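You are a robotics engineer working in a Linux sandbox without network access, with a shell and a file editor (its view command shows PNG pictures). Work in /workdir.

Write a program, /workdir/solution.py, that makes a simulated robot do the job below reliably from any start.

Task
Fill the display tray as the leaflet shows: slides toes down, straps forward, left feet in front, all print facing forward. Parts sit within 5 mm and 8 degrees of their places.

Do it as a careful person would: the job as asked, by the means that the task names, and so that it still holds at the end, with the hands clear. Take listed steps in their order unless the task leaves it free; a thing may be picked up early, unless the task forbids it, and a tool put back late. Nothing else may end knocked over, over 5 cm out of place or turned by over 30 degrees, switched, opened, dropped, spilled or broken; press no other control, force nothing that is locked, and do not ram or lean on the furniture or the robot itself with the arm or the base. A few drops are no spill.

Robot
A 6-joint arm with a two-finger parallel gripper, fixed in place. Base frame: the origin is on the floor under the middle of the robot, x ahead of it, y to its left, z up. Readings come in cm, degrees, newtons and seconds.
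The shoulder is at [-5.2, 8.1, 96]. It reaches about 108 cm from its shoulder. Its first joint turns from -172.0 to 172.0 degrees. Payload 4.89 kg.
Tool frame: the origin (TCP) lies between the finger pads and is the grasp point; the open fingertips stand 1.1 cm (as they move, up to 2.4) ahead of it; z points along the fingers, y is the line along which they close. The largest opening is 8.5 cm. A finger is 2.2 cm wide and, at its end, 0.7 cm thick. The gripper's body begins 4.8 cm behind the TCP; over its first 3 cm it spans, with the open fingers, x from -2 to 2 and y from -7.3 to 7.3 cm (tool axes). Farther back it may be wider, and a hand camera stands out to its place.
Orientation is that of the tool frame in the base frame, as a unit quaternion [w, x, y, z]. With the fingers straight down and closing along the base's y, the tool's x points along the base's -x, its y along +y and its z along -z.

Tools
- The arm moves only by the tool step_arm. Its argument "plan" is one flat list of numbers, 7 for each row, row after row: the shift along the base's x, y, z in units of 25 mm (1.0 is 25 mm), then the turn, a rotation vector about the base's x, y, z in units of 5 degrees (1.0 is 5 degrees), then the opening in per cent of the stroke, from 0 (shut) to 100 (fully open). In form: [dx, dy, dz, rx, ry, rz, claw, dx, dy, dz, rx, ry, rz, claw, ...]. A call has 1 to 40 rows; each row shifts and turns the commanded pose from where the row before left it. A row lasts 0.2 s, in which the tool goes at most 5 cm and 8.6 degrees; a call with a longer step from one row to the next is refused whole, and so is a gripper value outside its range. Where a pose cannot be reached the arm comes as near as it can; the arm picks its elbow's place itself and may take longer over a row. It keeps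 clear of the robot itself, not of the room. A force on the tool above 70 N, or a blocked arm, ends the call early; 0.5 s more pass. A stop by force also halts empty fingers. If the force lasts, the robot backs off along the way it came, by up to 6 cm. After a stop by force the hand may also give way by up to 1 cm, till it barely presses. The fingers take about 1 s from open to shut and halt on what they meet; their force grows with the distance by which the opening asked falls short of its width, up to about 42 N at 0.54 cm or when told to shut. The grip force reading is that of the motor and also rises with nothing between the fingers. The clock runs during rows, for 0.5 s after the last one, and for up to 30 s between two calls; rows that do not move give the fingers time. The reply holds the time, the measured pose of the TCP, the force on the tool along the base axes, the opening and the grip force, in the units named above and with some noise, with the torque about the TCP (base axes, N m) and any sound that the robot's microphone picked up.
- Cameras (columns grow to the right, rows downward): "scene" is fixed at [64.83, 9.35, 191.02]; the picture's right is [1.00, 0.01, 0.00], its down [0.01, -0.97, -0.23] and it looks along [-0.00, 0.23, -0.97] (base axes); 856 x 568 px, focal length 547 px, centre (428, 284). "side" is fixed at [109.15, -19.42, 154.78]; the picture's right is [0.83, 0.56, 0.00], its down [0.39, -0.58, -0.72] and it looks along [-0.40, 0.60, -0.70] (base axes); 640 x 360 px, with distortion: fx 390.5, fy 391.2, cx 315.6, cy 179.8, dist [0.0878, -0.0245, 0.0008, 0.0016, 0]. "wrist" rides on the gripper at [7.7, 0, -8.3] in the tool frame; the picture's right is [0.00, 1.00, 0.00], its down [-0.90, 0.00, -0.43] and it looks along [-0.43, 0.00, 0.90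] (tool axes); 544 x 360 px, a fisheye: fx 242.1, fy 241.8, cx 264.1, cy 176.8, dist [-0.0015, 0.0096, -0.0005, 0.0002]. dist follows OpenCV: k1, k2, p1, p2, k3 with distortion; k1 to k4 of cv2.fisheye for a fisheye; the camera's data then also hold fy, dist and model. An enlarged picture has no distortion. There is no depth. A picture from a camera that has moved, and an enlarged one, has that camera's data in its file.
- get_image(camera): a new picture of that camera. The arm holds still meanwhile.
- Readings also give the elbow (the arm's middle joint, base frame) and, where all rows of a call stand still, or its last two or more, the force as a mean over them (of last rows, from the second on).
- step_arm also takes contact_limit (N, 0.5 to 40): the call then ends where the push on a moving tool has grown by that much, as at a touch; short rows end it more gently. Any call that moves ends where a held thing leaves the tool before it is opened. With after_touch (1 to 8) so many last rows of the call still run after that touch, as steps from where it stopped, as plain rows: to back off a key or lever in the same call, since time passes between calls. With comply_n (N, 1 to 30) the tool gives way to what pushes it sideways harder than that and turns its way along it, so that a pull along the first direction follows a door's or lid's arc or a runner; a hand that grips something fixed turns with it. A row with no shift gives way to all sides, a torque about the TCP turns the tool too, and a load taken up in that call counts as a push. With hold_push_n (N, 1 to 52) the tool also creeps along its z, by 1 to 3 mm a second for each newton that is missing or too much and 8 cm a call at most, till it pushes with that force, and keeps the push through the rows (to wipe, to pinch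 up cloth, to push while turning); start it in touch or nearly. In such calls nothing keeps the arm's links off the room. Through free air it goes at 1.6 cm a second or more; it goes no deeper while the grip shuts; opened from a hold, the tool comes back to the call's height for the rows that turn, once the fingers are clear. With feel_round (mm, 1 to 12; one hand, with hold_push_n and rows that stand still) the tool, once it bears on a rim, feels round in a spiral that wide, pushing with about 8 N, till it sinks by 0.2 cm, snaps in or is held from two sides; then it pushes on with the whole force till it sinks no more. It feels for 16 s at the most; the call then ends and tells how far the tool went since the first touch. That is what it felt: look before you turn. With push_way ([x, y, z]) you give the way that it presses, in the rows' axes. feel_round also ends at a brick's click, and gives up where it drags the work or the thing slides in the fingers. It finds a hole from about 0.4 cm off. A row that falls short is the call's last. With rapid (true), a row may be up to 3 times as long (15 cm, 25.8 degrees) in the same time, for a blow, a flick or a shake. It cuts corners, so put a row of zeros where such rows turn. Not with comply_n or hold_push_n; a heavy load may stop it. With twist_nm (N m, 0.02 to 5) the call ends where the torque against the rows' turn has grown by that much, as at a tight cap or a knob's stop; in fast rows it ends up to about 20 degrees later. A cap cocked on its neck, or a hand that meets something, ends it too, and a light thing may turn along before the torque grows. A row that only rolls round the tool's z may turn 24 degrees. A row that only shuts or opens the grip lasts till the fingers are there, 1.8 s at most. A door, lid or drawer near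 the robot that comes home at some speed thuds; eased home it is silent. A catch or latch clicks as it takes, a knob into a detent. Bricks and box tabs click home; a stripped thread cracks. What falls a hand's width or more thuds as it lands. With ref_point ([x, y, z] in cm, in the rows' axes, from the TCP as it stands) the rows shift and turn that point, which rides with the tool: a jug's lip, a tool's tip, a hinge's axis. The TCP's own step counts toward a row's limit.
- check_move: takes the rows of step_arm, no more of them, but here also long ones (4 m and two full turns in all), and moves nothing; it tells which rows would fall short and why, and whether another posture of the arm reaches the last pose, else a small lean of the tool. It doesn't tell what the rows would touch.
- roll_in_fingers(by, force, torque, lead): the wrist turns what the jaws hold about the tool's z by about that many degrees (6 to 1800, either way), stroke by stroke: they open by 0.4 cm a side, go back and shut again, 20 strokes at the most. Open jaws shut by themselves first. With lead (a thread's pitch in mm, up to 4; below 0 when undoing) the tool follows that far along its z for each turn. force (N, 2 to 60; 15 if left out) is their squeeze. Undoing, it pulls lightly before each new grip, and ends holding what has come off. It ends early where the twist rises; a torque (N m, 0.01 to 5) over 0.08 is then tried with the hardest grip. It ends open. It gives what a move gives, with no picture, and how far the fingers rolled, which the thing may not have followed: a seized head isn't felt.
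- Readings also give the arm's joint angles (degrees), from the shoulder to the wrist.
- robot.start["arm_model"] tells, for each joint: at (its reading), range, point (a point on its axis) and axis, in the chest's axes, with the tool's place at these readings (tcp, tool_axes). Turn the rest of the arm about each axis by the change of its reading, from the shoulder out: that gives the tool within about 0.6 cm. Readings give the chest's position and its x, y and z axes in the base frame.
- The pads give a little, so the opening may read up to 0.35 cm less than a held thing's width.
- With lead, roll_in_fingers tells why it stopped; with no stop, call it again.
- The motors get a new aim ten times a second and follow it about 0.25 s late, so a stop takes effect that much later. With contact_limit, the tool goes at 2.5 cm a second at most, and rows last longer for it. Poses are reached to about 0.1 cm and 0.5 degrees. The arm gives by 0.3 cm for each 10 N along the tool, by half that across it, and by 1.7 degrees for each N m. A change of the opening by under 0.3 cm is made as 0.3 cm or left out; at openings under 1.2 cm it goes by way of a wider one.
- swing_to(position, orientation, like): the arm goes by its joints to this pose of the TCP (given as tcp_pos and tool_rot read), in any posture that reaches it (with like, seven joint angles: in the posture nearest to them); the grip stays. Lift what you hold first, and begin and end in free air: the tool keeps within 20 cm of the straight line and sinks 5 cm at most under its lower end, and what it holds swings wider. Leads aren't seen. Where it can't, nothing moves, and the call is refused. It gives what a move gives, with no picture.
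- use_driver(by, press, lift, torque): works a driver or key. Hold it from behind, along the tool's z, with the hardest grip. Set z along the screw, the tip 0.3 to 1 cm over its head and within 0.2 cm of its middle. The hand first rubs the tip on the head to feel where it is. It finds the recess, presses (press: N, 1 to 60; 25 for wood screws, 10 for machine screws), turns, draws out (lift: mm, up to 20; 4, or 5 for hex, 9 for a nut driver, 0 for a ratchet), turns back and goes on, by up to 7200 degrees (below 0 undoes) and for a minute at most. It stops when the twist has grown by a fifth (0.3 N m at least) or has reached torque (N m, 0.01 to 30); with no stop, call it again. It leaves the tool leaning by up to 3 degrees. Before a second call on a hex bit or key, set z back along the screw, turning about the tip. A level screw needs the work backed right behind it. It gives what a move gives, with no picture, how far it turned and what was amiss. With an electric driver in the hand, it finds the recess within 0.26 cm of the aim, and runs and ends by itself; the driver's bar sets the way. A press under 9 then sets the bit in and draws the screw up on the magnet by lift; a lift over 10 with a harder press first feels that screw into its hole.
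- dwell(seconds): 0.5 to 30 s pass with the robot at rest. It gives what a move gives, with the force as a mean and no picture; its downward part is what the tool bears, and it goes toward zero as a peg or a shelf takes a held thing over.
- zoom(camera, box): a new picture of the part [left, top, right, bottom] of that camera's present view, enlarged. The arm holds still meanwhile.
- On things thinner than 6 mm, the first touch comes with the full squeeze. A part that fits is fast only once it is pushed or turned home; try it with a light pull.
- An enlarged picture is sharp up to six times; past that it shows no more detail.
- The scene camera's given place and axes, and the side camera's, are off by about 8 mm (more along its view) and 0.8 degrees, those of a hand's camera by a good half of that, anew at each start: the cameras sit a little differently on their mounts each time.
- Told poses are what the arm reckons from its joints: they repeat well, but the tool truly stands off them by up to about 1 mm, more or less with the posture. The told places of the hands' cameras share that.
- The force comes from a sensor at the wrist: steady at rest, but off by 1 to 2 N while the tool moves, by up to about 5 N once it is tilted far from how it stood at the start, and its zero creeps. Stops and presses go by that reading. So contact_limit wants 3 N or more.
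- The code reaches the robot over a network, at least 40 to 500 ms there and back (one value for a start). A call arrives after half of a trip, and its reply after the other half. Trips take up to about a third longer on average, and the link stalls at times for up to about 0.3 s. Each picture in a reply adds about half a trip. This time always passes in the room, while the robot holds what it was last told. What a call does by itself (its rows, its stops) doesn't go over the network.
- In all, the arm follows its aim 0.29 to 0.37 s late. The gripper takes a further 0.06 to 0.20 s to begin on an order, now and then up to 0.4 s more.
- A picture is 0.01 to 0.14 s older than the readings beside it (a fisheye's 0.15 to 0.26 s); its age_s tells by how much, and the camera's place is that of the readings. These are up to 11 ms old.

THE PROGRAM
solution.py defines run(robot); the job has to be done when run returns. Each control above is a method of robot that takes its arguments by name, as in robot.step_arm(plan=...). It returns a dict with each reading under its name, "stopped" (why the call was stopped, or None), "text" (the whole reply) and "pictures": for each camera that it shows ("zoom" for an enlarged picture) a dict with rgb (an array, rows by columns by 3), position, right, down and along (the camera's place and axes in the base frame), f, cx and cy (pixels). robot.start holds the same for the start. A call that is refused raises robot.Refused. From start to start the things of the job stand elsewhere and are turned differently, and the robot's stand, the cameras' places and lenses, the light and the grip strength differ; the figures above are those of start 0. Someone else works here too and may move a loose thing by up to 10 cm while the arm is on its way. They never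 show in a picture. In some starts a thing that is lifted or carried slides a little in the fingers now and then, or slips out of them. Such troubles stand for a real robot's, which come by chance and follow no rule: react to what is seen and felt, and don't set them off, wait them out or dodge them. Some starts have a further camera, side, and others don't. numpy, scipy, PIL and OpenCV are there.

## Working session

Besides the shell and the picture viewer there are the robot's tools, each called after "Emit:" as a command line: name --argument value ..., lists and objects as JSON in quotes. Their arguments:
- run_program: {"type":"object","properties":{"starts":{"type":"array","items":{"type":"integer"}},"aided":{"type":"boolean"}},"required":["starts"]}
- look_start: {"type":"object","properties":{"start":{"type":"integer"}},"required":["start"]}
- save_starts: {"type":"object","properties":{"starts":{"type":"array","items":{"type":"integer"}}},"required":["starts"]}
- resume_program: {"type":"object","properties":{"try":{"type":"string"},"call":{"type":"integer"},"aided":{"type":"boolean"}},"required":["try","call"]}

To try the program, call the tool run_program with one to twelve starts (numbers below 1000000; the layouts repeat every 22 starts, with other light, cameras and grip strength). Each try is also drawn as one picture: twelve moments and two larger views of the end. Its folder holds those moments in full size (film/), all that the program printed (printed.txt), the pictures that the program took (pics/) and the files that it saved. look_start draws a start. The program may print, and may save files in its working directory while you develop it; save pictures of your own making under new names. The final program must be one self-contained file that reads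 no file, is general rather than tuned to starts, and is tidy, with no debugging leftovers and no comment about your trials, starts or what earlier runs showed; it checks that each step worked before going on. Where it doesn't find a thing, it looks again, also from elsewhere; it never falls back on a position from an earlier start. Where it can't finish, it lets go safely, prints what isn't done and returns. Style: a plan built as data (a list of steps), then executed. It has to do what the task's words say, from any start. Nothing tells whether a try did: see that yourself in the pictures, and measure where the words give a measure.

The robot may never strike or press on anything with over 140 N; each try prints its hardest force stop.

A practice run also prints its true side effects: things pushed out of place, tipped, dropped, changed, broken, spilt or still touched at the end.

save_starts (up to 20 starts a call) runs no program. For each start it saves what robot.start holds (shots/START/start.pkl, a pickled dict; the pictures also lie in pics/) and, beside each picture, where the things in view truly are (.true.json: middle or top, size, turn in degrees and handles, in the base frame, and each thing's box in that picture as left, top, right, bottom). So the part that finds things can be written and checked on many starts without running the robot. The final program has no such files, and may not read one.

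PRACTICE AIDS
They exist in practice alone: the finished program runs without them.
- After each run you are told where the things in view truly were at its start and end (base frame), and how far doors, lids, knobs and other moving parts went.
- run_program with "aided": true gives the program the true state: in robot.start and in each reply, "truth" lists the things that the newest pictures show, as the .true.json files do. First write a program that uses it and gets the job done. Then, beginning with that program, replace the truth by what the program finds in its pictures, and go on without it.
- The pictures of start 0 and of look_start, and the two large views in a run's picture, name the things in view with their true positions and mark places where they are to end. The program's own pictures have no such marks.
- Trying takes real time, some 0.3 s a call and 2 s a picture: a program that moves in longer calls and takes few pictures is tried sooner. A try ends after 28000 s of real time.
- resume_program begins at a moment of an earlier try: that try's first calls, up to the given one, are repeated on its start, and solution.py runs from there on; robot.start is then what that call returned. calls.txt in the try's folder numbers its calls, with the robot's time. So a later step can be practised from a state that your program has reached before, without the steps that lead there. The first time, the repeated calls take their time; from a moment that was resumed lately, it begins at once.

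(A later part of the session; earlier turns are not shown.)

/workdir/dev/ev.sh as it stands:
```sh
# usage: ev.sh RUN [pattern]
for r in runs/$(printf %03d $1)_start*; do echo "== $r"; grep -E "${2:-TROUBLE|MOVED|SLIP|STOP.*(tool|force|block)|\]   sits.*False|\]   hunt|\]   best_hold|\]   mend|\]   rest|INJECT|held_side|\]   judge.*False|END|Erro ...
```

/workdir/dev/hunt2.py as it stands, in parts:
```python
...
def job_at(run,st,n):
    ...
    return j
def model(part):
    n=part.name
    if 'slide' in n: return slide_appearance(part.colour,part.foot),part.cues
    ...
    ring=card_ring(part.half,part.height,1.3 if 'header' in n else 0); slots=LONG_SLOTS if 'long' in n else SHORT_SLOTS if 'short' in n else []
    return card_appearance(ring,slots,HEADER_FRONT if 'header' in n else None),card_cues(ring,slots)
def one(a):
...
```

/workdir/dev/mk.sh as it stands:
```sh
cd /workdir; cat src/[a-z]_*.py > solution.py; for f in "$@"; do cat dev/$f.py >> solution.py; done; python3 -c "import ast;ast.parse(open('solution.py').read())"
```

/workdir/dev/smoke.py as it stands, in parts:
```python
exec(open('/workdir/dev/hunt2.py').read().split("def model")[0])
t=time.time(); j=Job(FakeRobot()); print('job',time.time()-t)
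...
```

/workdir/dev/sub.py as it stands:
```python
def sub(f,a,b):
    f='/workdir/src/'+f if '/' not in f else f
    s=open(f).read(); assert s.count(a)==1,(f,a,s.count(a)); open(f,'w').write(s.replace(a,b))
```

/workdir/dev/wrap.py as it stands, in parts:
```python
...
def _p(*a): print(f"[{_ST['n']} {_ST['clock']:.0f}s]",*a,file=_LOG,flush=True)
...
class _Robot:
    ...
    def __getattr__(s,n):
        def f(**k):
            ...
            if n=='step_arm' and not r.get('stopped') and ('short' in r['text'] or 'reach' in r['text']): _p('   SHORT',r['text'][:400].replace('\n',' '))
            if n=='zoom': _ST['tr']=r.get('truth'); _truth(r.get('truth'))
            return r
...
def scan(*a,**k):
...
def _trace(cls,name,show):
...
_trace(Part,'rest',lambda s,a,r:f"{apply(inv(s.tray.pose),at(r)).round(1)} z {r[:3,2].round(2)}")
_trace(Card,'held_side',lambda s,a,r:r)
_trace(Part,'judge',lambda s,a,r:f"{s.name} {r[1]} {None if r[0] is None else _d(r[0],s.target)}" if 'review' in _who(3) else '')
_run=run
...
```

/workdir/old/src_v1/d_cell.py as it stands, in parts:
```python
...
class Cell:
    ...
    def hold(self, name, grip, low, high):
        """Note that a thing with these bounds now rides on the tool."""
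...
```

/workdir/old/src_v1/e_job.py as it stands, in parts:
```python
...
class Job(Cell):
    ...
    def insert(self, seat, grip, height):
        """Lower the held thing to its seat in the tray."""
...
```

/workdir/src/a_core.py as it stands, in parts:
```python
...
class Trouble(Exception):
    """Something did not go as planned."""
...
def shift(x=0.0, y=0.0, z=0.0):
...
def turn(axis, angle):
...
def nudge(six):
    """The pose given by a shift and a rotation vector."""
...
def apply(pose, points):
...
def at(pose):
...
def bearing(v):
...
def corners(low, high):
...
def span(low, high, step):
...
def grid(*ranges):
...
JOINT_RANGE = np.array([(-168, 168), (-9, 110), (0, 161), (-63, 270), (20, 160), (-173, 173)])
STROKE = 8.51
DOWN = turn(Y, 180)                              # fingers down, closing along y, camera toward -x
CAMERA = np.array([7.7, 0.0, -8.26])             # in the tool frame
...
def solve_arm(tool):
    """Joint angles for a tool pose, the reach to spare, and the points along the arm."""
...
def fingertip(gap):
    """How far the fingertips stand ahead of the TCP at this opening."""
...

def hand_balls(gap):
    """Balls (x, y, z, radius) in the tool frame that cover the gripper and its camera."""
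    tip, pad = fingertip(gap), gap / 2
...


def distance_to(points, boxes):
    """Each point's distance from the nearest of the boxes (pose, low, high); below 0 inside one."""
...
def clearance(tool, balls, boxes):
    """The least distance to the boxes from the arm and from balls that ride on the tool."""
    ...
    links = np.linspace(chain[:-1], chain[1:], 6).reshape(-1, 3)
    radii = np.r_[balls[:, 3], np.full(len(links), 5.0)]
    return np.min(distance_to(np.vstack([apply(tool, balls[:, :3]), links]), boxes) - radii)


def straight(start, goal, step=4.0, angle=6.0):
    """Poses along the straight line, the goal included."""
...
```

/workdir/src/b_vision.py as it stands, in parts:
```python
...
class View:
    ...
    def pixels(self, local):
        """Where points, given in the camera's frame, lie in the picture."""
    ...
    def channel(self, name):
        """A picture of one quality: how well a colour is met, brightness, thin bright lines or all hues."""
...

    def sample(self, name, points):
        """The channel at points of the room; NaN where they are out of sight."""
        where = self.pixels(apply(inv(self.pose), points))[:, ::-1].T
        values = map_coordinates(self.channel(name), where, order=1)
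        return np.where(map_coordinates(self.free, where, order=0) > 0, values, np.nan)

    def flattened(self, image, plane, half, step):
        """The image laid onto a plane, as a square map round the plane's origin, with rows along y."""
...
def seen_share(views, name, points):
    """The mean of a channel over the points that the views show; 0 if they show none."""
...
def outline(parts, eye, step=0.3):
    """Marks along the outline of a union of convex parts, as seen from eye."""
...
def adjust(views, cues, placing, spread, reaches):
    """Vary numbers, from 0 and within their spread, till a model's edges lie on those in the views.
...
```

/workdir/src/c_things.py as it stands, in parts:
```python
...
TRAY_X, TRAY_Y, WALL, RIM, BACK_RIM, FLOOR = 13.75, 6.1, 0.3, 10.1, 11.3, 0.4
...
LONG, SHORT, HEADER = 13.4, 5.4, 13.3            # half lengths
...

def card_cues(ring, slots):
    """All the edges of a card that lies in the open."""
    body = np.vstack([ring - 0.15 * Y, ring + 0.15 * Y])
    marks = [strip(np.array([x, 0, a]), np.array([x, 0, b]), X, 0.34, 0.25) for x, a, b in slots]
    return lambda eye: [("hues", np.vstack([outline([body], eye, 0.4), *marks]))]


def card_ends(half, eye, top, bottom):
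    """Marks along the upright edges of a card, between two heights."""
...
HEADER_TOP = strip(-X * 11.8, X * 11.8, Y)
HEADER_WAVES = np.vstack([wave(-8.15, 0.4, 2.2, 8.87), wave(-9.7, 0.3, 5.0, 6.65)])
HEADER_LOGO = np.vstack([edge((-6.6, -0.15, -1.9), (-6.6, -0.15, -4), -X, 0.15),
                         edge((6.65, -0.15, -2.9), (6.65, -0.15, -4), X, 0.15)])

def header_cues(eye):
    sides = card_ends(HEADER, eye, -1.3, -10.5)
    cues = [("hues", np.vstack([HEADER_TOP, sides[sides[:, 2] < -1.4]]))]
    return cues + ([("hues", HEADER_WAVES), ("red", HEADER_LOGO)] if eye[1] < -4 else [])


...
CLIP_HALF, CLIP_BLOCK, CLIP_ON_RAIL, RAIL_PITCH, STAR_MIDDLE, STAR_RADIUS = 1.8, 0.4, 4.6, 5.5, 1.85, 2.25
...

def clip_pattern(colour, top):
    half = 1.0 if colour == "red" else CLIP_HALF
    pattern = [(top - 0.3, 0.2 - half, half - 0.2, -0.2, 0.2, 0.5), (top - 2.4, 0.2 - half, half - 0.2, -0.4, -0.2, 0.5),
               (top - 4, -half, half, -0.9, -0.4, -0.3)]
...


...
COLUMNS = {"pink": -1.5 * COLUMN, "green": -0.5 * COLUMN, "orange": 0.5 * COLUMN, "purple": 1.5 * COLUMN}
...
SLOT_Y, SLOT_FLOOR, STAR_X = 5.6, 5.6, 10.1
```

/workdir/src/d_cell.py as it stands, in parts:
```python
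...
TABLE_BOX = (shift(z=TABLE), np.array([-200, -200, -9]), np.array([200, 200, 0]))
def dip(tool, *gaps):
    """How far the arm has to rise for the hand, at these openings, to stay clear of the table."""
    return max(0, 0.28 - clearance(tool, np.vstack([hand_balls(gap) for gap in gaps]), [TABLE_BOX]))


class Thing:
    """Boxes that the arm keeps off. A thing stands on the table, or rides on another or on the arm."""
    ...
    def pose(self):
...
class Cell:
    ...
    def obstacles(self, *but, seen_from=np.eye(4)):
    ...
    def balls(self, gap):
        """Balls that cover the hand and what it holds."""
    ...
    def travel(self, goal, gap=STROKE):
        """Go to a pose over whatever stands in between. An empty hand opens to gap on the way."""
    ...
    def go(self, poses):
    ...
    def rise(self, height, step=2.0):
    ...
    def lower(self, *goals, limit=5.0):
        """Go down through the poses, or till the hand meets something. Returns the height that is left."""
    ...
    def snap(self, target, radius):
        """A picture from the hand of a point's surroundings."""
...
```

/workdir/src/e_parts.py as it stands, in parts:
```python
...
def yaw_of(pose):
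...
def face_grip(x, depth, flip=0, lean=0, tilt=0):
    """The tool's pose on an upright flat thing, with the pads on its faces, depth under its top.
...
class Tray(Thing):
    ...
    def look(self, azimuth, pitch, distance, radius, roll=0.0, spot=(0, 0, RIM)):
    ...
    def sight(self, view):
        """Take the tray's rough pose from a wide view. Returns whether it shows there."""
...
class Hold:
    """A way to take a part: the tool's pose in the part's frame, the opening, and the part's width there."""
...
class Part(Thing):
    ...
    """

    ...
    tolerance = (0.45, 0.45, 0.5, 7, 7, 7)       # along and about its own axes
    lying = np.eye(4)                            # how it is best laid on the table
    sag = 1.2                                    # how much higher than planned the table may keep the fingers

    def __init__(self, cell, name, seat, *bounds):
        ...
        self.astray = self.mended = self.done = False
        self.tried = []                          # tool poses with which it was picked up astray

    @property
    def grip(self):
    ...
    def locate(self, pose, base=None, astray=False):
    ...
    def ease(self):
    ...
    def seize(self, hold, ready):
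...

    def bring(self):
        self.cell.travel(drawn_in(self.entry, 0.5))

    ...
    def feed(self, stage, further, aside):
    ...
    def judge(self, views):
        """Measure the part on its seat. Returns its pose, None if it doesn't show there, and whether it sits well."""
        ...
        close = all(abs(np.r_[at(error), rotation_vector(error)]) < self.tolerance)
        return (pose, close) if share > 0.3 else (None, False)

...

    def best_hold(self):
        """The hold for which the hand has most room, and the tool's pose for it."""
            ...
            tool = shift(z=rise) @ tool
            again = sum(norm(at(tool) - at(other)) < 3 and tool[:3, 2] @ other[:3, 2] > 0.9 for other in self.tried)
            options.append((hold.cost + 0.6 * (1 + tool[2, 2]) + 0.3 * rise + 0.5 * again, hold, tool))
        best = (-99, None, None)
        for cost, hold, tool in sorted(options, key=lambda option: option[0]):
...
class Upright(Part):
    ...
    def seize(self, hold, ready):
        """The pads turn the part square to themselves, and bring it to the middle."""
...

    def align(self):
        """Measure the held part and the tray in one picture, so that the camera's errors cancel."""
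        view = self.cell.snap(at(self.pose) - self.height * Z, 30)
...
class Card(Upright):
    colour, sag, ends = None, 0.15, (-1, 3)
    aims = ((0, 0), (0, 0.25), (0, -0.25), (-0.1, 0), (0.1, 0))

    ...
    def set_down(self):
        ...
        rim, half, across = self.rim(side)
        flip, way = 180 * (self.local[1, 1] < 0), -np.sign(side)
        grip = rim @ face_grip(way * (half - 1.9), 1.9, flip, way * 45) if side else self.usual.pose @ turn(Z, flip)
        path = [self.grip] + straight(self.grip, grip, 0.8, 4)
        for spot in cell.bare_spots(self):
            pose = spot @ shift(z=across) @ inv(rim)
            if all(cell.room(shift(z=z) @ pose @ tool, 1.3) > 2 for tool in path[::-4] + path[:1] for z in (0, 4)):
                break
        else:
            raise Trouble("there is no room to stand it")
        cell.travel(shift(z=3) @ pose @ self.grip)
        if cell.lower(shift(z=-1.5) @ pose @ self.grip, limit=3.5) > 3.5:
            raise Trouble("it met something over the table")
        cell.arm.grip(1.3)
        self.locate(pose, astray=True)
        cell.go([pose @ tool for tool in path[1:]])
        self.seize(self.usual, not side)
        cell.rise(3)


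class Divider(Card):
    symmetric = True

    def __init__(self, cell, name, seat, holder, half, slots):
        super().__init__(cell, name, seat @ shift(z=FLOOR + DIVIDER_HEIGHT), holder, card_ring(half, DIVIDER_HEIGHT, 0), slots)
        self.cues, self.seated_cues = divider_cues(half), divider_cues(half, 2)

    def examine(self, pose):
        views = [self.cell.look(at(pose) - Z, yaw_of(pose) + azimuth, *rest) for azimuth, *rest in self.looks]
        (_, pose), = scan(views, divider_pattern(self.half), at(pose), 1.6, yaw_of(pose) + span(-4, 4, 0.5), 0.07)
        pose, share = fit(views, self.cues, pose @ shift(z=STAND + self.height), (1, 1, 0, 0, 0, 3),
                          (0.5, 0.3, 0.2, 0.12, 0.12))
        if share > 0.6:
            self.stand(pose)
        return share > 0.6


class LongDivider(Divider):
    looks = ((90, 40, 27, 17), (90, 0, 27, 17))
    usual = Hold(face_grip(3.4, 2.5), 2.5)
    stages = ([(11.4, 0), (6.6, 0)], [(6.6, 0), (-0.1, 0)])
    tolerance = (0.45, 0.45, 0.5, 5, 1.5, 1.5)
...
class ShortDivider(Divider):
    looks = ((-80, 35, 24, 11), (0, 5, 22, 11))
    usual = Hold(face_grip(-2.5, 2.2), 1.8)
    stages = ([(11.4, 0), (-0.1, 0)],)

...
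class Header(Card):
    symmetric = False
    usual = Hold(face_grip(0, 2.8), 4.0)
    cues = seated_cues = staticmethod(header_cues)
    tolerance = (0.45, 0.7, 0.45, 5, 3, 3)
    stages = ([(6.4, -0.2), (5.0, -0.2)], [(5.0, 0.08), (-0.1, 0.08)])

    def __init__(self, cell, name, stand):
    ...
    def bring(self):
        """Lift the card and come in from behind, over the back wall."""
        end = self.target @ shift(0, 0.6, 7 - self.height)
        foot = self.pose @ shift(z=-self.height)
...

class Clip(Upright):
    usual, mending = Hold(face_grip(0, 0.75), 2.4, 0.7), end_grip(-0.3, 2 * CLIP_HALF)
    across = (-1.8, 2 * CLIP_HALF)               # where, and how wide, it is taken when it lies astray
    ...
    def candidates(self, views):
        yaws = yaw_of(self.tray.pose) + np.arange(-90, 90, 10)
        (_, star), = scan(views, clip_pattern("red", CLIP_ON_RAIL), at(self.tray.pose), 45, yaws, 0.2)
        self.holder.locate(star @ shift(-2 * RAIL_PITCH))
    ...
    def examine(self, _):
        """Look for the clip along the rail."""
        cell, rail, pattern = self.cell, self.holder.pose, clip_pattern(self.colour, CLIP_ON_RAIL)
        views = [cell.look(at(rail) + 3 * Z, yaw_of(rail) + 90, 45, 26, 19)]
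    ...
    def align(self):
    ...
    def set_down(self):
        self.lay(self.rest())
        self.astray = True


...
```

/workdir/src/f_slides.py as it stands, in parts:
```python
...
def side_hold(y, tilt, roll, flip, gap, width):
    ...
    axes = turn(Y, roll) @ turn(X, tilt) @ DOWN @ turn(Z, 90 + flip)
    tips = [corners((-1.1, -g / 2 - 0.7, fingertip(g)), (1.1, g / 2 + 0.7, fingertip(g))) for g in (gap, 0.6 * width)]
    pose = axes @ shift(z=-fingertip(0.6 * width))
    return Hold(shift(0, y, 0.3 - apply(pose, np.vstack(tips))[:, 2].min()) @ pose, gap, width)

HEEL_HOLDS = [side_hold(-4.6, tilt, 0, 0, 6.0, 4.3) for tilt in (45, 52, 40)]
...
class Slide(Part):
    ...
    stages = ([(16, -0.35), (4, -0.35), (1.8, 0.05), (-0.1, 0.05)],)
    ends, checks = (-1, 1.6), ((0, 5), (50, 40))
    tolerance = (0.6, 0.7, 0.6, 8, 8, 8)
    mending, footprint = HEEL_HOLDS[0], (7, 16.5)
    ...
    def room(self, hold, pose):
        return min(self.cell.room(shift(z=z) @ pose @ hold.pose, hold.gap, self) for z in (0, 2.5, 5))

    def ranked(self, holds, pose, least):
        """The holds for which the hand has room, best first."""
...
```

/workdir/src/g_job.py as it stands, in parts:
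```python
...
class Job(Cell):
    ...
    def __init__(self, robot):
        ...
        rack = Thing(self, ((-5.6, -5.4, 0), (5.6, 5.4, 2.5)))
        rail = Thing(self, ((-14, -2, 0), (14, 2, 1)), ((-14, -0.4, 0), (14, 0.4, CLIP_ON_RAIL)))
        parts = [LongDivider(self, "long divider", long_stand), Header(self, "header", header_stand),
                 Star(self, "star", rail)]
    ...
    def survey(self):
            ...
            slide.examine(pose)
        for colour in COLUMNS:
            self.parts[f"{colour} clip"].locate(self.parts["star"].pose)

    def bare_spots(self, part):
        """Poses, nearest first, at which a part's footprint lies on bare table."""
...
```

View /workdir/v/a.png

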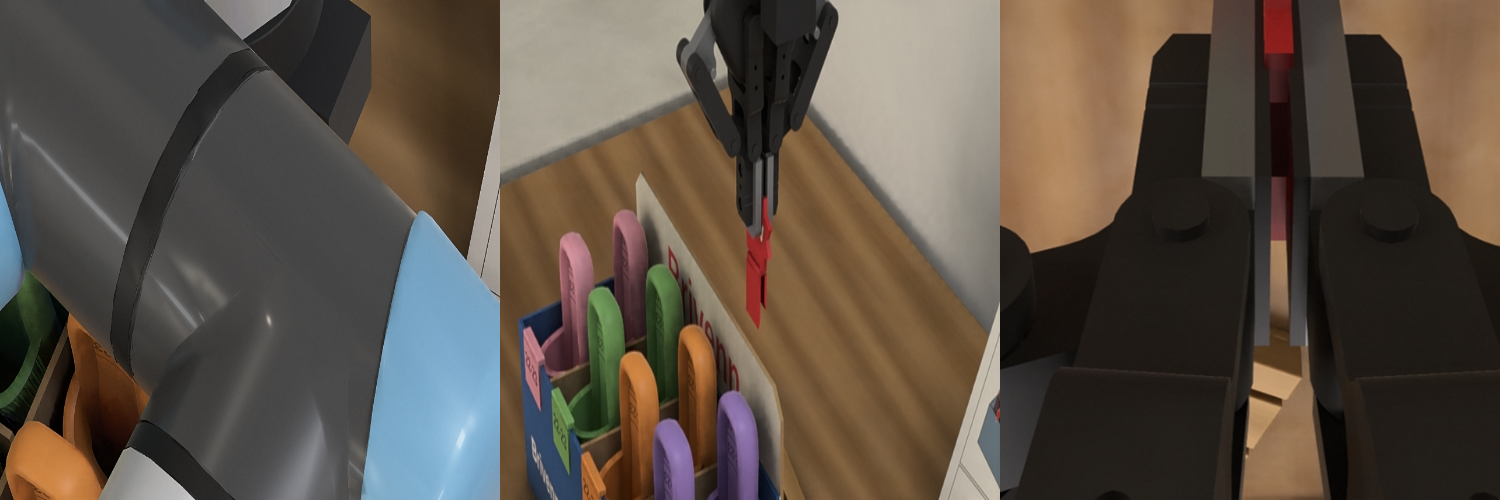

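```bash
cd /workdir && awk '/STEP header/,/STEP star/' runs/022_start102/log.txt | cut -c1-150 | tail -19; python3 dev/rv.py 22 102 2 1.1 0 142 143 144 145
```

```text
[497 1093s]   grip let_go<put 1.8 -> 1.81
[500 1100s]    truth display tray [ 56.4  62.6  79.6 -47.    0. ] from [ 56.7  62.8  79.6 -47.    0. ]
[500 1100s]    truth long divider [ 56.2  62.4  79.1 -47.    0. ] from [ 56.5  62.6  79.1 -47.    0. ]
[500 1100s]    truth pink left-foot [ 47.3  68.   81.9 133.   90. ] from [ 47.6  68.3  81.8 133.   92. ]
[500 1100s]    truth pink right-foo [ 51.3  71.7  81.9 133.   90. ] from [ 51.6  71.9  81.9 133.   90. ]
[500 1100s]    truth pink size clip [ 45.2  65.9  83.  -47.    0. ] from [ 45.5  66.2  83.  -47.    0. ]
[500 1100s]    truth green left-foo [ 51.8  63.3  81.9 133.   90. ] from [ 52.   63.6  81.9 133.   90. ]
[500 1100s]    truth green right-fo [ 56.1  66.8  81.9 134.   90. ] from [ 56.4  67.   81.9 133.   90. ]
[500 1100s]    truth green size cli [ 49.8  61.   83.  -47.    0. ] from [ 50.1  61.4  83.  -48.    0. ]
[500 1100s]    truth orange left-fo [ 56.5  58.2  81.9 134.   90. ] from [ 56.7  58.4  81.9 134.   90. ]
[500 1100s]    truth orange right-f [ 60.5  61.8  81.9 131.   90. ] from [ 60.7  62.   81.9 131.   90. ]
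[500 1100s]    truth orange size cl [ 54.3  56.2  83.  -47.    0. ] from [ 54.5  56.4  83.  -47.    0. ]
[500 1100s]    truth purple left-fo [ 60.9  53.3  81.9 132.   90. ] from [ 61.2  53.5  81.9 132.   90. ]
[502 1103s]   fit track<views [144, 145] [-0.17  0.23  0.    0.    0.    0.48] 0.58
[502 1103s]   fit track<views [144, 145] [-0.15 -0.01  0.    0.    0.    0.41] 0.57
[502 1103s]   fit track<views [144, 145] [ 0.03  0.07  0.    0.    0.   -0.02] 0.59
[502 1103s]   fit measure<judge [144, 145] [ 0.14 -0.05 -0.18 -0.67 -0.88  0.13] 0.32
[502 1103s]   sits advance<_ipart header True err [ 0.14 -0.05 -0.18 -0.67 -0.88  0.13] true None []
[502 1103s] STEP star
```

View /workdir/v/a.png

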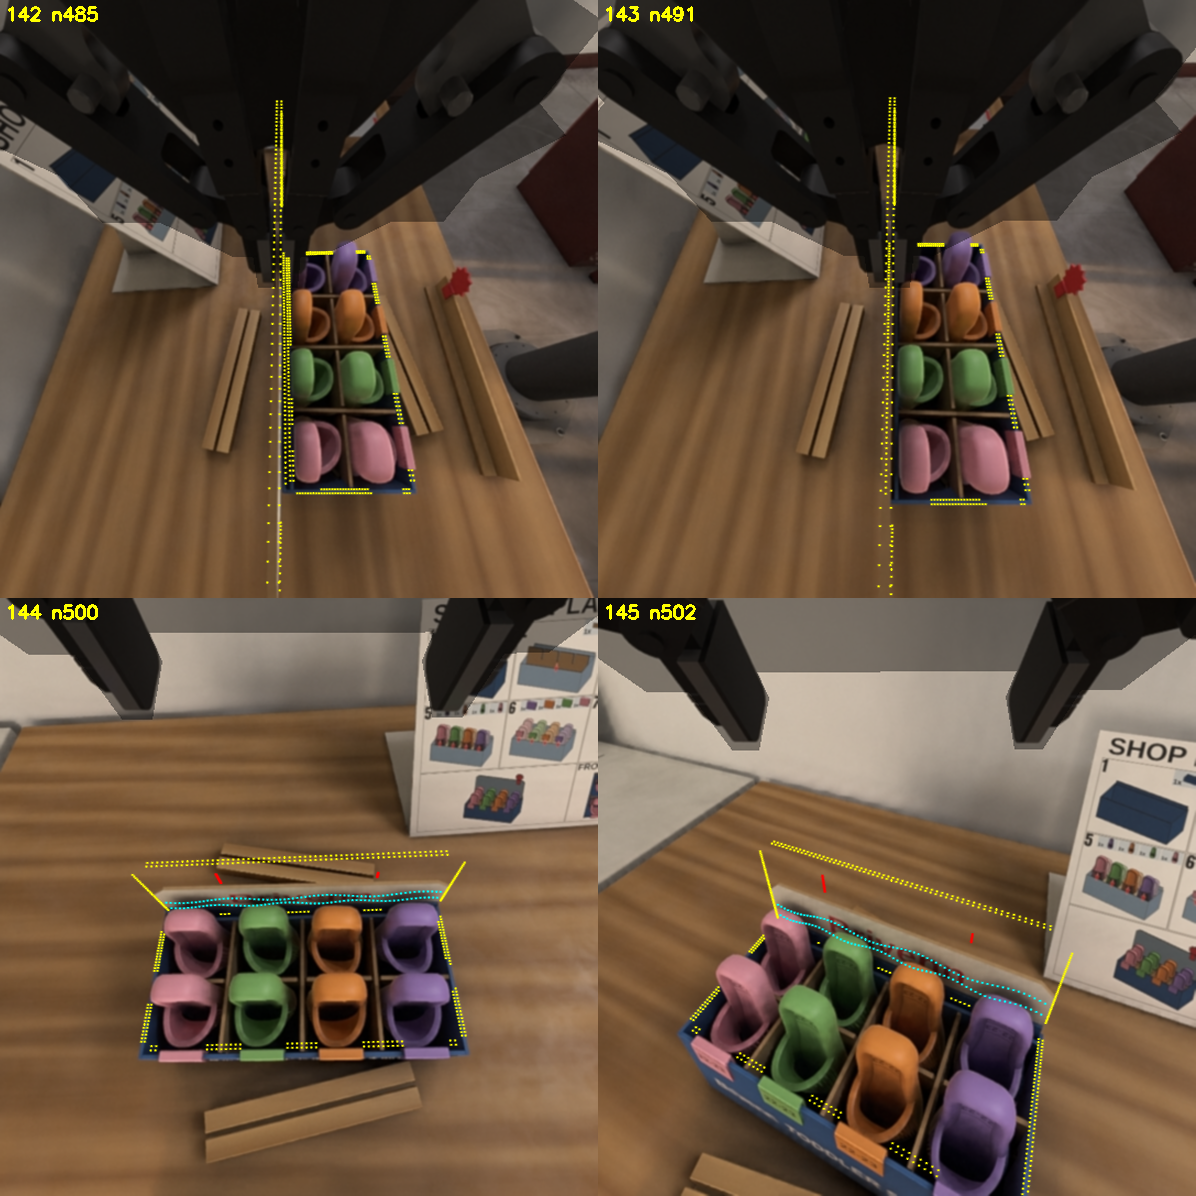

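```bash
cd /workdir && python3 - <<'E'
import re,glob,numpy as np,collections
S=collections.defaultdict(list)
for f in sorted(glob.glob('runs/02[12]_start*/log.txt')):
    L=open(f).read().split('\n')
    for a,b in zip(L,L[1:]):
        m=re.search(r'fit measure<judge.*\] ([\d.]+)$',a); n=re.search(r'(sits|judge) \S+ (.*?) (True|False)',b)
        if m and n: S[n[1],n[2].split()[-1]].append(float(m[1]))
for k,v in S.items(): print(k,len(v),np.sort(v)[:6],np.median(v))
E
grep -n "seen_share" src/*.py
```

```text
('sits', 'divider') 45 [0.62 0.63 0.63 0.67 0.68 0.69] 0.85
('sits', 'slide') 76 [0.35 0.37 0.41 0.42 0.43 0.43] 0.55
('sits', 'clip') 36 [0.72 0.83 0.86 0.91 0.92 0.92] 1.0
('sits', 'header') 9 [0.32 0.71 0.78 0.79 0.83 0.84] 0.83
('sits', 'star') 8 [0.54 0.64 0.72 0.78 0.8  0.87] 0.79
('judge', 'header') 8 [0.61 0.64 0.66 0.7  0.7  0.72] 0.7
('judge', 'star') 8 [0.41 0.51 0.56 0.57 0.62 0.64] 0.595
('judge', 'slide') 64 [0.33 0.35 0.38 0.39 0.39 0.4 ] 0.52
('judge', 'clip') 32 [0.45 0.55 0.56 0.57 0.57 0.63] 0.735
src/b_vision.py:112:def seen_share(views, name, points):
```

```bash
cd /workdir && cp -r src old/src_v5 && python3 - <<'E'
import sys,re; sys.path.insert(0,'dev')
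from sub import sub
# arm model
sub('a_core.py','''    radii = np.r_[balls[:, 3], np.full(len(links), 5.0)]
''','''    radii = np.r_[balls[:, 3], np.linspace(LINK_RADII[:-1], LINK_RADII[1:], 6).ravel()]
''')
sub('a_core.py','''STROKE = 8.51
''','''LINK_RADII = (7.3, 7.3, 5.5, 5.5, 5.5, 5.0)      # round the points along the arm, from the elbow on
STROKE = 8.51
''')
sub('a_core.py','''def hand_balls(gap):''','''def fingertips(gap):
    return corners((-1.1, -gap / 2 - 0.7, fingertip(gap)), (1.1, gap / 2 + 0.7, fingertip(gap)))


def hand_balls(gap):''')
sub('d_cell.py','''    return max(0, 0.28 - clearance(tool, np.vstack([hand_balls(gap) for gap in gaps]), [TABLE_BOX]))
''','''    balls = np.vstack([np.r_[hand_balls(gap), np.c_[fingertips(gap), np.zeros(8)]] for gap in gaps])
    return max(0, 0.15 - clearance(tool, balls, [TABLE_BOX]))
''')
sub('f_slides.py','''    tips = [corners((-1.1, -g / 2 - 0.7, fingertip(g)), (1.1, g / 2 + 0.7, fingertip(g))) for g in (gap, 0.6 * width)]
''','''    tips = np.vstack([fingertips(gap), fingertips(0.6 * width)])
''')
sub('f_slides.py','apply(pose, np.vstack(tips))','apply(pose, tips)')
sub('b_vision.py','''def seen_share(views, name, points):
    """The mean of a channel over the points that the views show; 0 if they show none."""
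    values = np.concatenate([view.sample(name, points) for view in views])
    return float(np.nanmean(values)) if np.isfinite(values).any() else 0.0


''','')
sub('b_vision.py','''    def sample(self, name, points):
        """The channel at points of the room; NaN where they are out of sight."""
        where = self.pixels(apply(inv(self.pose), points))[:, ::-1].T
        values = map_coordinates(self.channel(name), where, order=1)
        return np.where(map_coordinates(self.free, where, order=0) > 0, values, np.nan)

''','')
# tried holds
sub('e_parts.py','''        self.tried = []                          # tool poses with which it was picked up astray
''','''        self.tried = []                          # tool poses that it was sought with in vain, or picked up with astray
''')
sub('e_parts.py','''            again = sum(norm(at(tool) - at(other)) < 3 and tool[:3, 2] @ other[:3, 2] > 0.9 for other in self.tried)
            options.append((hold.cost + 0.6 * (1 + tool[2, 2]) + 0.3 * rise + 0.5 * again, hold, tool))
''','''            options.append((hold.cost + 0.6 * (1 + tool[2, 2]) + 0.3 * rise + 0.5 * self.times_tried(tool), hold, tool))
''')
sub('e_parts.py','''    def best_hold(self):''','''    def times_tried(self, tool):
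        return sum(norm(at(tool) - at(other)) < 3 and tool[:3, 2] @ other[:3, 2] > 0.9 for other in self.tried)

    def best_hold(self):''')
sub('f_slides.py','''        return min(self.cell.room(shift(z=z) @ pose @ hold.pose, hold.gap, self) for z in (0, 2.5, 5))
''','''        tool = pose @ hold.pose
        room = min(self.cell.room(shift(z=z) @ tool, hold.gap, self) for z in (0, 2.5, 5))
        return min(room, 2) - self.times_tried(tool)
''')
sub('f_slides.py','''            self.astray = True
            raise Trouble("the fingers met something over it")''','''            self.tried += [self.pose @ hold.pose] * 2
            raise Trouble("the fingers met something over it")''')
# thresholds
sub('e_parts.py','''        return (pose, close) if share > 0.3 else (None, False)''','''        return (pose, close) if share > self.least_share else (None, False)''')
sub('e_parts.py','''    lying = np.eye(4) ''','''    least_share = 0.33                           # of its edges, that has to show on the seat
    lying = np.eye(4) ''')
sub('e_parts.py','''    colour, sag, ends = None, 0.15, (-1, 3)
''','''    colour, sag, ends, least_share = None, 0.15, (-1, 3), 0.47
''')
sub('f_slides.py','''    ends, checks = (-1, 1.6), ((0, 5), (50, 40))
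''','''    ends, checks, least_share = (-1, 1.6), ((0, 5), (50, 40)), 0.24
''')
# header
sub('e_parts.py','''    stages = ([(6.4, -0.2), (5.0, -0.2)], [(5.0, 0.08), (-0.1, 0.08)])
''','''    stages = ([(8, -0.2), (5.0, -0.2)], [(5.0, 0.08), (-0.7, 0.08)])
    aims, ends = ((0, 0), (0, 0), (-0.15, 0), (0, 0.25), (0, -0.25)), (0.15, 3.5)
''')
sub('e_parts.py','''        end = self.target @ shift(0, 0.6, 7 - self.height)''','''        end = self.target @ shift(0, 0.2, 8.8 - self.height)''')
sub('e_parts.py','''    def bring(self):
        """Lift the card and come''','''    def feed(self, stage, *aim):
        """A card that has slid down in the fingers meets the wall in front of its slot early, and so shows how far."""
        fed = super().feed(stage, *aim)
        slid = at(inv(self.target) @ self.pose)[2] - (RIM - SLOT_FLOOR)
        if not fed and stage is self.stages[0] and slid < 2.3:
            self.local = self.local @ shift(z=-slid)
        return fed

    def bring(self):
        """Lift the card and come''')
sub('c_things.py','''def card_cues(ring, slots):
    """All the edges of a card that lies in the open."""''','''def card_cues(ring, slots, printed):
    """All the edges of a card that lies in the open."""''')
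sub('c_things.py','''    return lambda eye: [("hues", np.vstack([outline([body], eye, 0.4), *marks]))]
''','''    return lambda eye: [("hues", np.vstack([outline([body], eye, 0.4), *marks]))] + (header_print(eye) if printed else [])
''')
sub('c_things.py','''def header_cues(eye):
    sides = card_ends(HEADER, eye, -1.3, -10.5)
    cues = [("hues", np.vstack([HEADER_TOP, sides[sides[:, 2] < -1.4]]))]
    return cues + ([("hues", HEADER_WAVES), ("red", HEADER_LOGO)] if eye[1] < -4 else [])
''','''def header_print(eye):
    return [("hues", HEADER_WAVES), ("red", HEADER_LOGO)] if eye[1] < -3.5 else []


def header_cues(eye):
    sides = card_ends(HEADER, eye, -1.3, -10.5)
    return [("hues", np.vstack([HEADER_TOP, sides[sides[:, 2] < -1.4]]))] + header_print(eye)
''')
sub('e_parts.py','card_cues(ring, slots)\n','card_cues(ring, slots, bool(front))\n')
s=open('src/e_parts.py').read()
a=s.index('        flip, way = 180 * (self.local[1, 1] < 0)'); b=s.index('class Divider(Card)')
s=s[:a]+'''        flip, way = 180 * (self.local[1, 1] < 0), -np.sign(side)
        x, depth = (way * (half - 1.9), 1.9) if side else self.pinch
        level, askew, final = (rim @ face_grip(x, depth, flip, *angles) for angles in ((0, 0), (0, 32), (45 * way, 0)))
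        path, stand = straight(self.grip, level, 0.8, 4), shift(z=across) @ inv(rim)
        spot = next((spot for spot in cell.bare_spots(self) if all(
            cell.room(shift(z=z) @ spot @ stand @ tool, 2.5) > 2 for tool in (self.grip, level, askew, final) for z in (0, 7)
        )), None)
        if spot is None:
            raise Trouble("there is no room to stand it")
        cell.travel(shift(z=7) @ spot @ stand @ self.grip)
        if cell.lower(shift(z=-0.5) @ spot @ stand @ self.grip, limit=9) > 5:
            raise Trouble("it met something over the table")
        cell.arm.grip(1.3)
        self.locate(spot @ stand, astray=True)
        cell.go([self.pose @ tool for tool in path])
        cell.arm.grip(2.5)
        cell.go(straight(cell.arm.pose, self.pose @ askew, 0.8, 4))
        self.locate(spot @ shift(self.sight_standing(spot, stand)) @ stand, astray=True)
        cell.go(straight(cell.arm.pose, self.pose @ final, 0.8, 4))
        self.seize(self.usual, not side)
        cell.rise(3)

    def sight_standing(self, spot, stand):
        """How far along its lower edge the card stands from the spot. It may lean between the open fingers."""
        view = self.cell.snap(apply(self.cell.arm.pose, (4, 0, 6)), 12)

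        def fitted(guess):
            numbers, share = adjust([view], self.loose_cues, lambda v, _: inv(view.pose) @ spot @ nudge(guess + v) @ stand,
                                    (0.7, 0.4, 0, 3, 0, 3), (0.7, 0.5, 0.3, 0.2, 0.12, 0.12))
            return share, guess[0] + numbers[0]

        share, offset = max(map(fitted, grid(span(-2, 2, 0.8), [0], [0], (-4, 0, 4), [0], [0])))
        return offset if share > 0.4 else 0


'''+s[b:]
s=s.replace("    usual = Hold(face_grip(3.4, 2.5), 2.5)\n","    pinch = (3.4, 2.5)\n    usual = Hold(face_grip(*pinch), 2.5)\n")
s=s.replace("    usual = Hold(face_grip(-2.5, 2.2), 1.8)\n","    pinch = (-2.5, 2.2)\n    usual = Hold(face_grip(*pinch), 1.8)\n")
s=s.replace("    symmetric = False\n    usual = Hold(face_grip(0, 2.8), 4.0)\n","    symmetric, pinch = False, (0, 2.8)\n    usual = Hold(face_grip(*pinch), 4.0)\n")
open('src/e_parts.py','w').write(s)
sub('dev/wrap.py',"""            if n=='zoom':""","""            if 'leant' in r['text']: _p('   LEANT',[l for l in r['text'].split('\\n') if 'leant' in l])
            if n=='zoom':""")
sub('dev/wrap.py',"_trace(Card,'held_side',lambda s,a,r:r)","_trace(Card,'held_side',lambda s,a,r:r)\n_trace(Card,'sight_standing',lambda s,a,r:f'{r:.2f} true {[apply(inv(a[0]),np.array(t[\"centre\"]))[:2].round(2) for t in _ST[\"tr\"] or [] if \"divider\" in t[\"name\"] and norm(t[\"centre\"][:2]-at(a[0])[:2])<4]}')")
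E
sed -i 's/TROUBLE|MOVED|SLIP|/TROUBLE|LEANT|sight_st|MOVED|/' dev/ev.sh
sed -i 's/card_cues(ring,slots)/card_cues(ring,slots,"header" in n)/' dev/hunt2.py
sh dev/mk.sh wrap; grep -n "map_coordinates" src/*.py | wc -l
cat > dev/holds.py <<'E'
exec(open('/workdir/dev/hunt2.py').read().split("def model")[0])
import re
for d in sorted(glob.glob('/workdir/runs/022_start*')):
    st=int(d.split('start')[1]); out=[]
    L=open(d+'/log.txt').read()
    for m in re.finditer(r'\[(\d+) \d+s\] STEP (\w+ \w+ slide)',L):
        j=job_at(22,st,int(m[1])); s=j.parts[m[2]]
        r=s.ranked(HEEL_HOLDS,s.pose,0.5); was=re.search(r'choose_hold \S+ (\w+ \d+)',L[m.end():])[1]
        out.append(f"{was.replace('eel ','').replace('arry ','')}>{'h%d'%HEEL_HOLDS.index(r[0]) if r else 'c%.1f'%s.ease()}")
    print(st,out)
E
python3 dev/holds.py
```

```text
2
101 ['h2>h2', 'h0>h0', 'c0>c1.0', 'c14>c1.0', 'h0>h0', 'h0>h0', 'c0>c1.0', 'c0>c1.0']
102 ['h0>h0', 'c6>c1.0', 'c36>c0.7', 'c14>c1.0', 'h0>h0', 'h1>h1', 'h2>h2', 'c4>c1.0']
103 ['h0>h0', 'c32>c1.0', 'c3>c1.0', 'c16>c1.0', 'c3>c1.0', 'c0>c1.0', 'c4>c1.0', 'c6>c1.0']
104 ['h2>c1.0', 'h1>h1', 'h0>h1', 'c0>c1.0', 'h0>h0', 'h0>h0', 'h2>h2', 'c0>c1.0']
105 ['h0>c1.0', 'h0>h0', 'c0>c1.0', 'c1>c1.0', 'h0>h0', 'h0>h0', 'c0>c1.0', 'c0>c1.0']
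106 ['h0>h0', 'h0>h0', 'c8>c1.0', 'c5>c1.0', 'h1>h1']
15 []
4 ['h0>h0', 'h0>h0', 'c13>c1.0', 'c14>c1.0', 'h0>h0', 'h0>h0', 'c2>c1.0', 'c4>c1.0']
7 ['h2>c0.3']
9 ['c0>c1.0', 'c2>c0.8', 'c14>c1.0', 'c0>c1.0', 'h0>h0', 'h1>h1', 'h0>h0', 'c0>c1.0']
```

```bash
cd /workdir && python3 - <<'E'
exec(open('/workdir/dev/hunt2.py').read().split("def model")[0])
import re
np.set_printoptions(suppress=True,precision=1)
L=open('runs/022_start106/log.txt').read(); n=int(re.search(r'\[(\d+) \d+s\] STEP pink left',L)[1])
j=job_at(22,106,n); s=j.parts['pink left slide']; rail=j.parts['star'].holder
print('rail',at(rail.pose),yaw_of(rail.pose),'green true in rail',apply(inv(rail.pose),[26.6,50.0,77.1]))
for h in HEEL_HOLDS:
    t=s.pose@h.pose; q,left,ch=solve_arm(t); print(round(s.room(h,s.pose),2),apply(inv(rail.pose),ch).tolist().__repr__()[:0],apply(inv(rail.pose),ch)[1:].round(1).tolist(), distance_to(ch,j.obstacles(s)), norm(ch-[26.6,50,78.6],axis=1))
E
grep -E "truth|MOVED" runs/022_start106/log.txt | grep -v "tray\|divider" | tail -5 | cut -c1-150
```

```text
rail [35.1 42.7 74. ] -54.14542444891533 green true in rail [-10.9  -2.6   3.1]
0.45  [[-1.0, -17.9, 13.0], [-12.8, -24.7, 13.0], [-12.0, -24.2, 13.0], [-15.6, -18.0, 19.9], [-17.1, -11.1, 12.8]] [48.8 19.4 25.7 25.3 23.3 13.8] [52.9 20.1 23.7 23.2 22.1 13.3]
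0.75  [[-0.9, -19.0, 9.8], [-12.7, -26.0, 9.8], [-11.8, -25.5, 9.8], [-15.1, -20.1, 17.6], [-16.8, -12.4, 11.4]] [45.7 19.2 25.6 25.1 23.6 14.1] [49.2 19.9 24.  23.5 22.1 13.3]
0.24  [[-1.1, -16.9, 15.1], [-13.0, -23.6, 15.1], [-12.1, -23.1, 15.1], [-15.9, -16.3, 21.4], [-17.3, -10.0, 13.7]] [50.8 19.6 25.5 25.  23.2 13.7] [55.1 20.3 23.5 23.  22.2 13.4]
[240 558s]    truth green size cli [ 26.9  49.7  77.1 -48.    0. ] from [ 26.6  50.   77.1 -48.    0. ]
[443 1146s]    truth green size cli [ 27.1  49.4  77.1 -48.    0. ] from [ 26.9  49.7  77.1 -48.    0. ]
```

```bash
cd /workdir && python3 - <<'E'
import sys,re; sys.path.insert(0,'dev')
from sub import sub
sub('e_parts.py','''class Clip(Upright):
''','''class Rail(Thing):
    """The clips sit in a row on its blade, with the star at the right end."""

    def __init__(self, cell):
        super().__init__(cell, ((-14, -2, 0), (14, 2, 1)), ((-14, -0.4, 0), (14, 0.4, CLIP_ON_RAIL)))

    def inspect(self):
        """Look along the rail, and lay it through the clips. Returns the view, and their rough poses by colour."""
        view = self.cell.look(at(self.pose) + 3 * Z, yaw_of(self.pose) + 90, 45, 26, 19)
        yaws = yaw_of(self.pose) + span(-24, 24, 6)
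        found = {colour: pose for colour in (*COLUMNS, "red") for score, pose in
                 scan([view], clip_pattern(colour), at(self.pose), 16, yaws, 0.15) if score > 0.6}
        if "red" in found:
            ways = [-apply(inv(found["red"]), at(pose)) for pose in found.values()]
            way = max((way for way in ways if way[0] > 8 and abs(bearing(way)) < 15), key=norm, default=X)
            self.locate(found["red"] @ turn(Z, bearing(way)) @ shift(-2 * RAIL_PITCH))
        return view, found


class Clip(Upright):
''')
s=open('src/e_parts.py').read()
a=s.index('        cell, rail, pattern = self.cell, self.holder.pose'); b=s.index('    def align(self):\n        close =')
s=s[:a]+'''        view, found = self.holder.inspect()
        if (pose := found.get(self.colour)) is None:
            return False
        views = [view, self.cell.look(at(pose) + 4 * Z, yaw_of(pose) + 180, 12, 18, 6)]
        (_, pose), = scan(views, clip_pattern(self.colour), at(pose), 1.5, yaw_of(pose) + span(-9, 9, 3), 0.1)
        pose, share = fit(views, self.cues, pose @ shift(z=CLIP_ON_RAIL), (1, 1, 0, 0, 0, 6),
                          (0.4, 0.3, 0.2, 0.12, 0.12))
        if share > 0.45:
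            self.locate(pose)
        return share > 0.45

'''+s[b:]
s=s.replace('clip_pattern("red", CLIP_ON_RAIL)','clip_pattern("red")')
open('src/e_parts.py','w').write(s)
sub('c_things.py','''def clip_pattern(colour, top):
    half = 1.0 if colour == "red" else CLIP_HALF
''','''def clip_pattern(colour):
    half, top = 1.0 if colour == "red" else CLIP_HALF, CLIP_ON_RAIL
''')
sub('g_job.py','''        rail = Thing(self, ((-14, -2, 0), (14, 2, 1)), ((-14, -0.4, 0), (14, 0.4, CLIP_ON_RAIL)))
''','''        rail = Rail(self)
''')
sub('g_job.py','''        for colour in COLUMNS:
            self.parts[f"{colour} clip"].locate(self.parts["star"].pose)
''','''        rail = self.parts["star"].holder
        _, found = rail.inspect()
        for colour in COLUMNS:
            self.parts[f"{colour} clip"].locate(found.get(colour, rail.pose) @ shift(z=CLIP_ON_RAIL))
''')
E
sh dev/mk.sh wrap; grep -n "clip_pattern" src/*.py | cut -c1-120; awk '/STEP orange right/,/STEP pink left/' runs/022_start101/log.txt | grep -E "SLIP|lower|held|sight|grip" | cut -c1-150 | head -40
```

```text
src/c_things.py:213:def clip_pattern(colour):
src/e_parts.py:610:                 scan([view], clip_pattern(colour), at(self.pose), 16, yaws, 0.15) if score > 0.6}
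src/e_parts.py:634:        (_, star), = scan(views, clip_pattern("red"), at(self.tray.pose), 45, yaws, 0.2)
src/e_parts.py:647:        (_, pose), = scan(views, clip_pattern(self.colour), at(pose), 1.5, yaw_of(pose) + span(-9, 9,
[250 553s]   lower take<advance left 0.04 off [-0.03 -0.03 -0.03 -0.02 -0.44  0.2 ] F [-0.55  0.29 -0.18] w 7.39
[251 556s]   grip seize<take 0.0 -> 3.46
[253 557s]    held orange right centre err [ 0.04  0.13 -0.1 ] tilt err 5
[253 557s]   fit sight<take [77] [-0.    0.21 -0.    0.17 -0.06 -0.32] 0.76
[255 562s]   lower lay<set_down left 0.17 off [ 0.04 -0.07 -0.15  0.05 -0.11 -0.13] F [-1.03  0.09  1.35] w 3.46
[256 564s]   grip lay<set_down 7.4 -> 7.42
[262 584s]   lower take<advance left 0.09 off [ 0.08 -0.01 -0.05 -0.07 -0.14 -0.06] F [-0.64  0.02 -0.53] w 6.05
[263 586s]   grip seize<take 0.0 -> 2.62
[264 587s]    STOP row  5: the held thing left the tool; the commanded pose is now the me [-0.9, 0.4, -1.4] w 0.45
[264 587s] TROUBLE ('the arm did not get through (stopped in row 5: the held thing left the tool; the commanded pose is now the measured one)',) go<ri
[265 588s] TROUBLE ('it is not in the fingers',) follow<grip
[266 590s]   grip note_loss<recover 1.5 -> 1.47
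[294 669s]   lower take<advance left -0.10 off [-0.06 -0.03  0.08 -0.1   0.14  0.23] F [-0.28  0.38 -0.28] w 6.05
[295 671s]   grip seize<take 0.0 -> 2.69
[297 673s]    held orange right centre err [-0.12  0.47 -1.97] tilt err 20
[297 673s]   fit sight<take [93] [-0.02  0.31 -0.01  0.95 -0.13  0.74] 0.3
[299 682s]    held orange right centre err [-0.2   0.53 -1.87] tilt err 20
[299 682s]   fit sight<align [94] [ 0.12  0.38 -0.   -0.73  0.23 -0.83] 0.25
[304 692s]   lower feed<put left 7.84 off [-5.76  0.03 -5.33 -0.04 -0.14 -0.32] F [-0.8  0.7 -1. ] w 2.59
[306 695s]    SLIP orange right slide [ 3.67 -0.2   6.   20.28] [ 3.23 -0.11  6.32 25.73]
[306 695s]    held orange right centre err [-0.11  0.4  -2.4 ] tilt err 26
[306 695s]   fit sight<align [95] [ 0.12  0.45 -0.   -0.73  0.14 -0.32] 0.19
[311 706s]   lower feed<put left 7.70 off [-5.61  0.04 -5.29  0.1   0.25  0.33] F [-0.1  0.9 -1.5] w 2.59
[313 709s]   fit sight<align [96] [-0.17  0.46 -0.   -0.44 -0.09 -0.12] 0.18
[318 720s]   lower feed<put left 4.93 off [-3.45 -0.03 -3.55  0.22 -0.49 -0.22] F [-0.2  0.6 -1. ] w 2.59
[320 724s]   fit sight<align [97] [-0.1   0.34 -0.    0.11 -0.05 -0.67] 0.07
[325 735s]   lower feed<put left 4.61 off [-3.27  0.05 -3.27 -0.05  0.07  0.06] F [-0.1  0.2 -1. ] w 2.59
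[327 740s]   grip note_loss<recover 0.0 -> 2.59
[332 760s]   lower lay<set_down left 0.19 off [ 0.11 -0.02 -0.15 -0.08 -0.11 -0.31] F [-0.64 -0.43  2.16] w 2.59
[333 762s]   grip lay<set_down 6.0 -> 6.05
[339 782s]   lower take<advance left -0.07 off [-0.02 -0.03  0.08 -0.09  0.01 -0.04] F [-0.16  0.58 -0.47] w 6.05
[340 784s]   grip seize<take 0.0 -> 2.59
[342 786s]    held orange right centre err [ 0.01  0.27 -0.1 ] tilt err 1
[342 786s]   fit sight<take [101] [ 0.09  0.11  0.01  1.09 -0.18 -0.94] 0.88
[344 795s]    held orange right centre err [-0.16  0.26 -0.08] tilt err 1
[344 795s]   fit sight<align [102] [-0.03  0.12 -0.01 -1.74 -0.11 -0.36] 0.89
[346 804s]   lower feed<put left 0.16 off [-0.1  -0.04 -0.12 -0.12 -0.08  0.06] F [-0.2   0.17  1.87] w 2.59
[347 806s]   grip let_go<put 5.8 -> 5.82
```

```bash
cd /workdir && python3 - <<'E'
import re,glob,numpy as np
R=[]
for f in sorted(glob.glob('runs/02[12]_start*/log.txt')):
    L=open(f).read().split('\n')
    for a,b in zip(L,L[1:]):
        m=re.search(r'fit sight<(\w+).*\] ([\d.]+)$',b); n=re.search(r'centre err \[(.*)\] tilt err (\S+)',a)
        if m and n: R.append((float(m[2]),m[1],n[2],n[1],f[5:17],b[:5]))
R.sort(); print(len(R)); [print(r) for r in R[:22]]
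E
```

```text
206
(0.19, 'align', '26', '-0.11  0.4  -2.4 ', '022_start101', '[306 ')
(0.23, 'take', '23', ' 0.01  0.31 -2.19', '022_start101', '[395 ')
(0.25, 'align', '20', '-0.2   0.53 -1.87', '022_start101', '[299 ')
(0.3, 'take', '20', '-0.12  0.47 -1.97', '022_start101', '[297 ')
(0.39, 'align', '24', '-0.07  0.31 -2.27', '022_start101', '[404 ')
(0.4, 'align', '23', '-0.02  0.34 -2.24', '022_start101', '[397 ')
(0.57, 'take', '0', '-0.12 -0.48 -0.13', '022_start106', '[172 ')
(0.6, 'take', '3', '-0.04  0.08 -0.07', '022_start103', '[276 ')
(0.61, 'take', '1', '-0.01 -0.46 -0.11', '021_start6/l', '[299 ')
(0.62, 'align', '-1', '-0.13 -0.05 -0.08', '022_start106', '[153 ')
(0.62, 'align', '0', ' 0.05  0.16 -0.06', '021_start6/l', '[280 ')
(0.62, 'align', '1', ' 0.06  0.1  -0.11', '022_start102', '[367 ')
(0.63, 'align', '3', '-0.14  0.14 -0.56', '022_start102', '[374 ')
(0.64, 'align', '5', '-0.15  0.54 -0.65', '022_start101', '[362 ')
(0.65, 'align', '0', '-0.04 -0.08 -0.14', '022_start4/l', '[306 ')
(0.66, 'take', '2', ' 0.23 -0.42 -0.16', '022_start102', '[227 ')
(0.68, 'align', '-1', ' 0.03 -0.15 -0.17', '022_start102', '[334 ')
(0.68, 'align', '0', ' 0.03 -0.05 -0.1 ', '022_start104', '[279 ')
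(0.69, 'align', '1', ' 0.06  0.07 -0.11', '022_start104', '[313 ')
(0.7, 'align', '-2', '-0.07 -0.07 -0.11', '021_start6/l', '[193 ')
(0.7, 'take', '2', ' 0.16 -0.21 -0.22', '022_start103', '[168 ')
(0.71, 'take', '0', '-0.21 -0.14 -0.11', '021_start10/', '[189 ')
```

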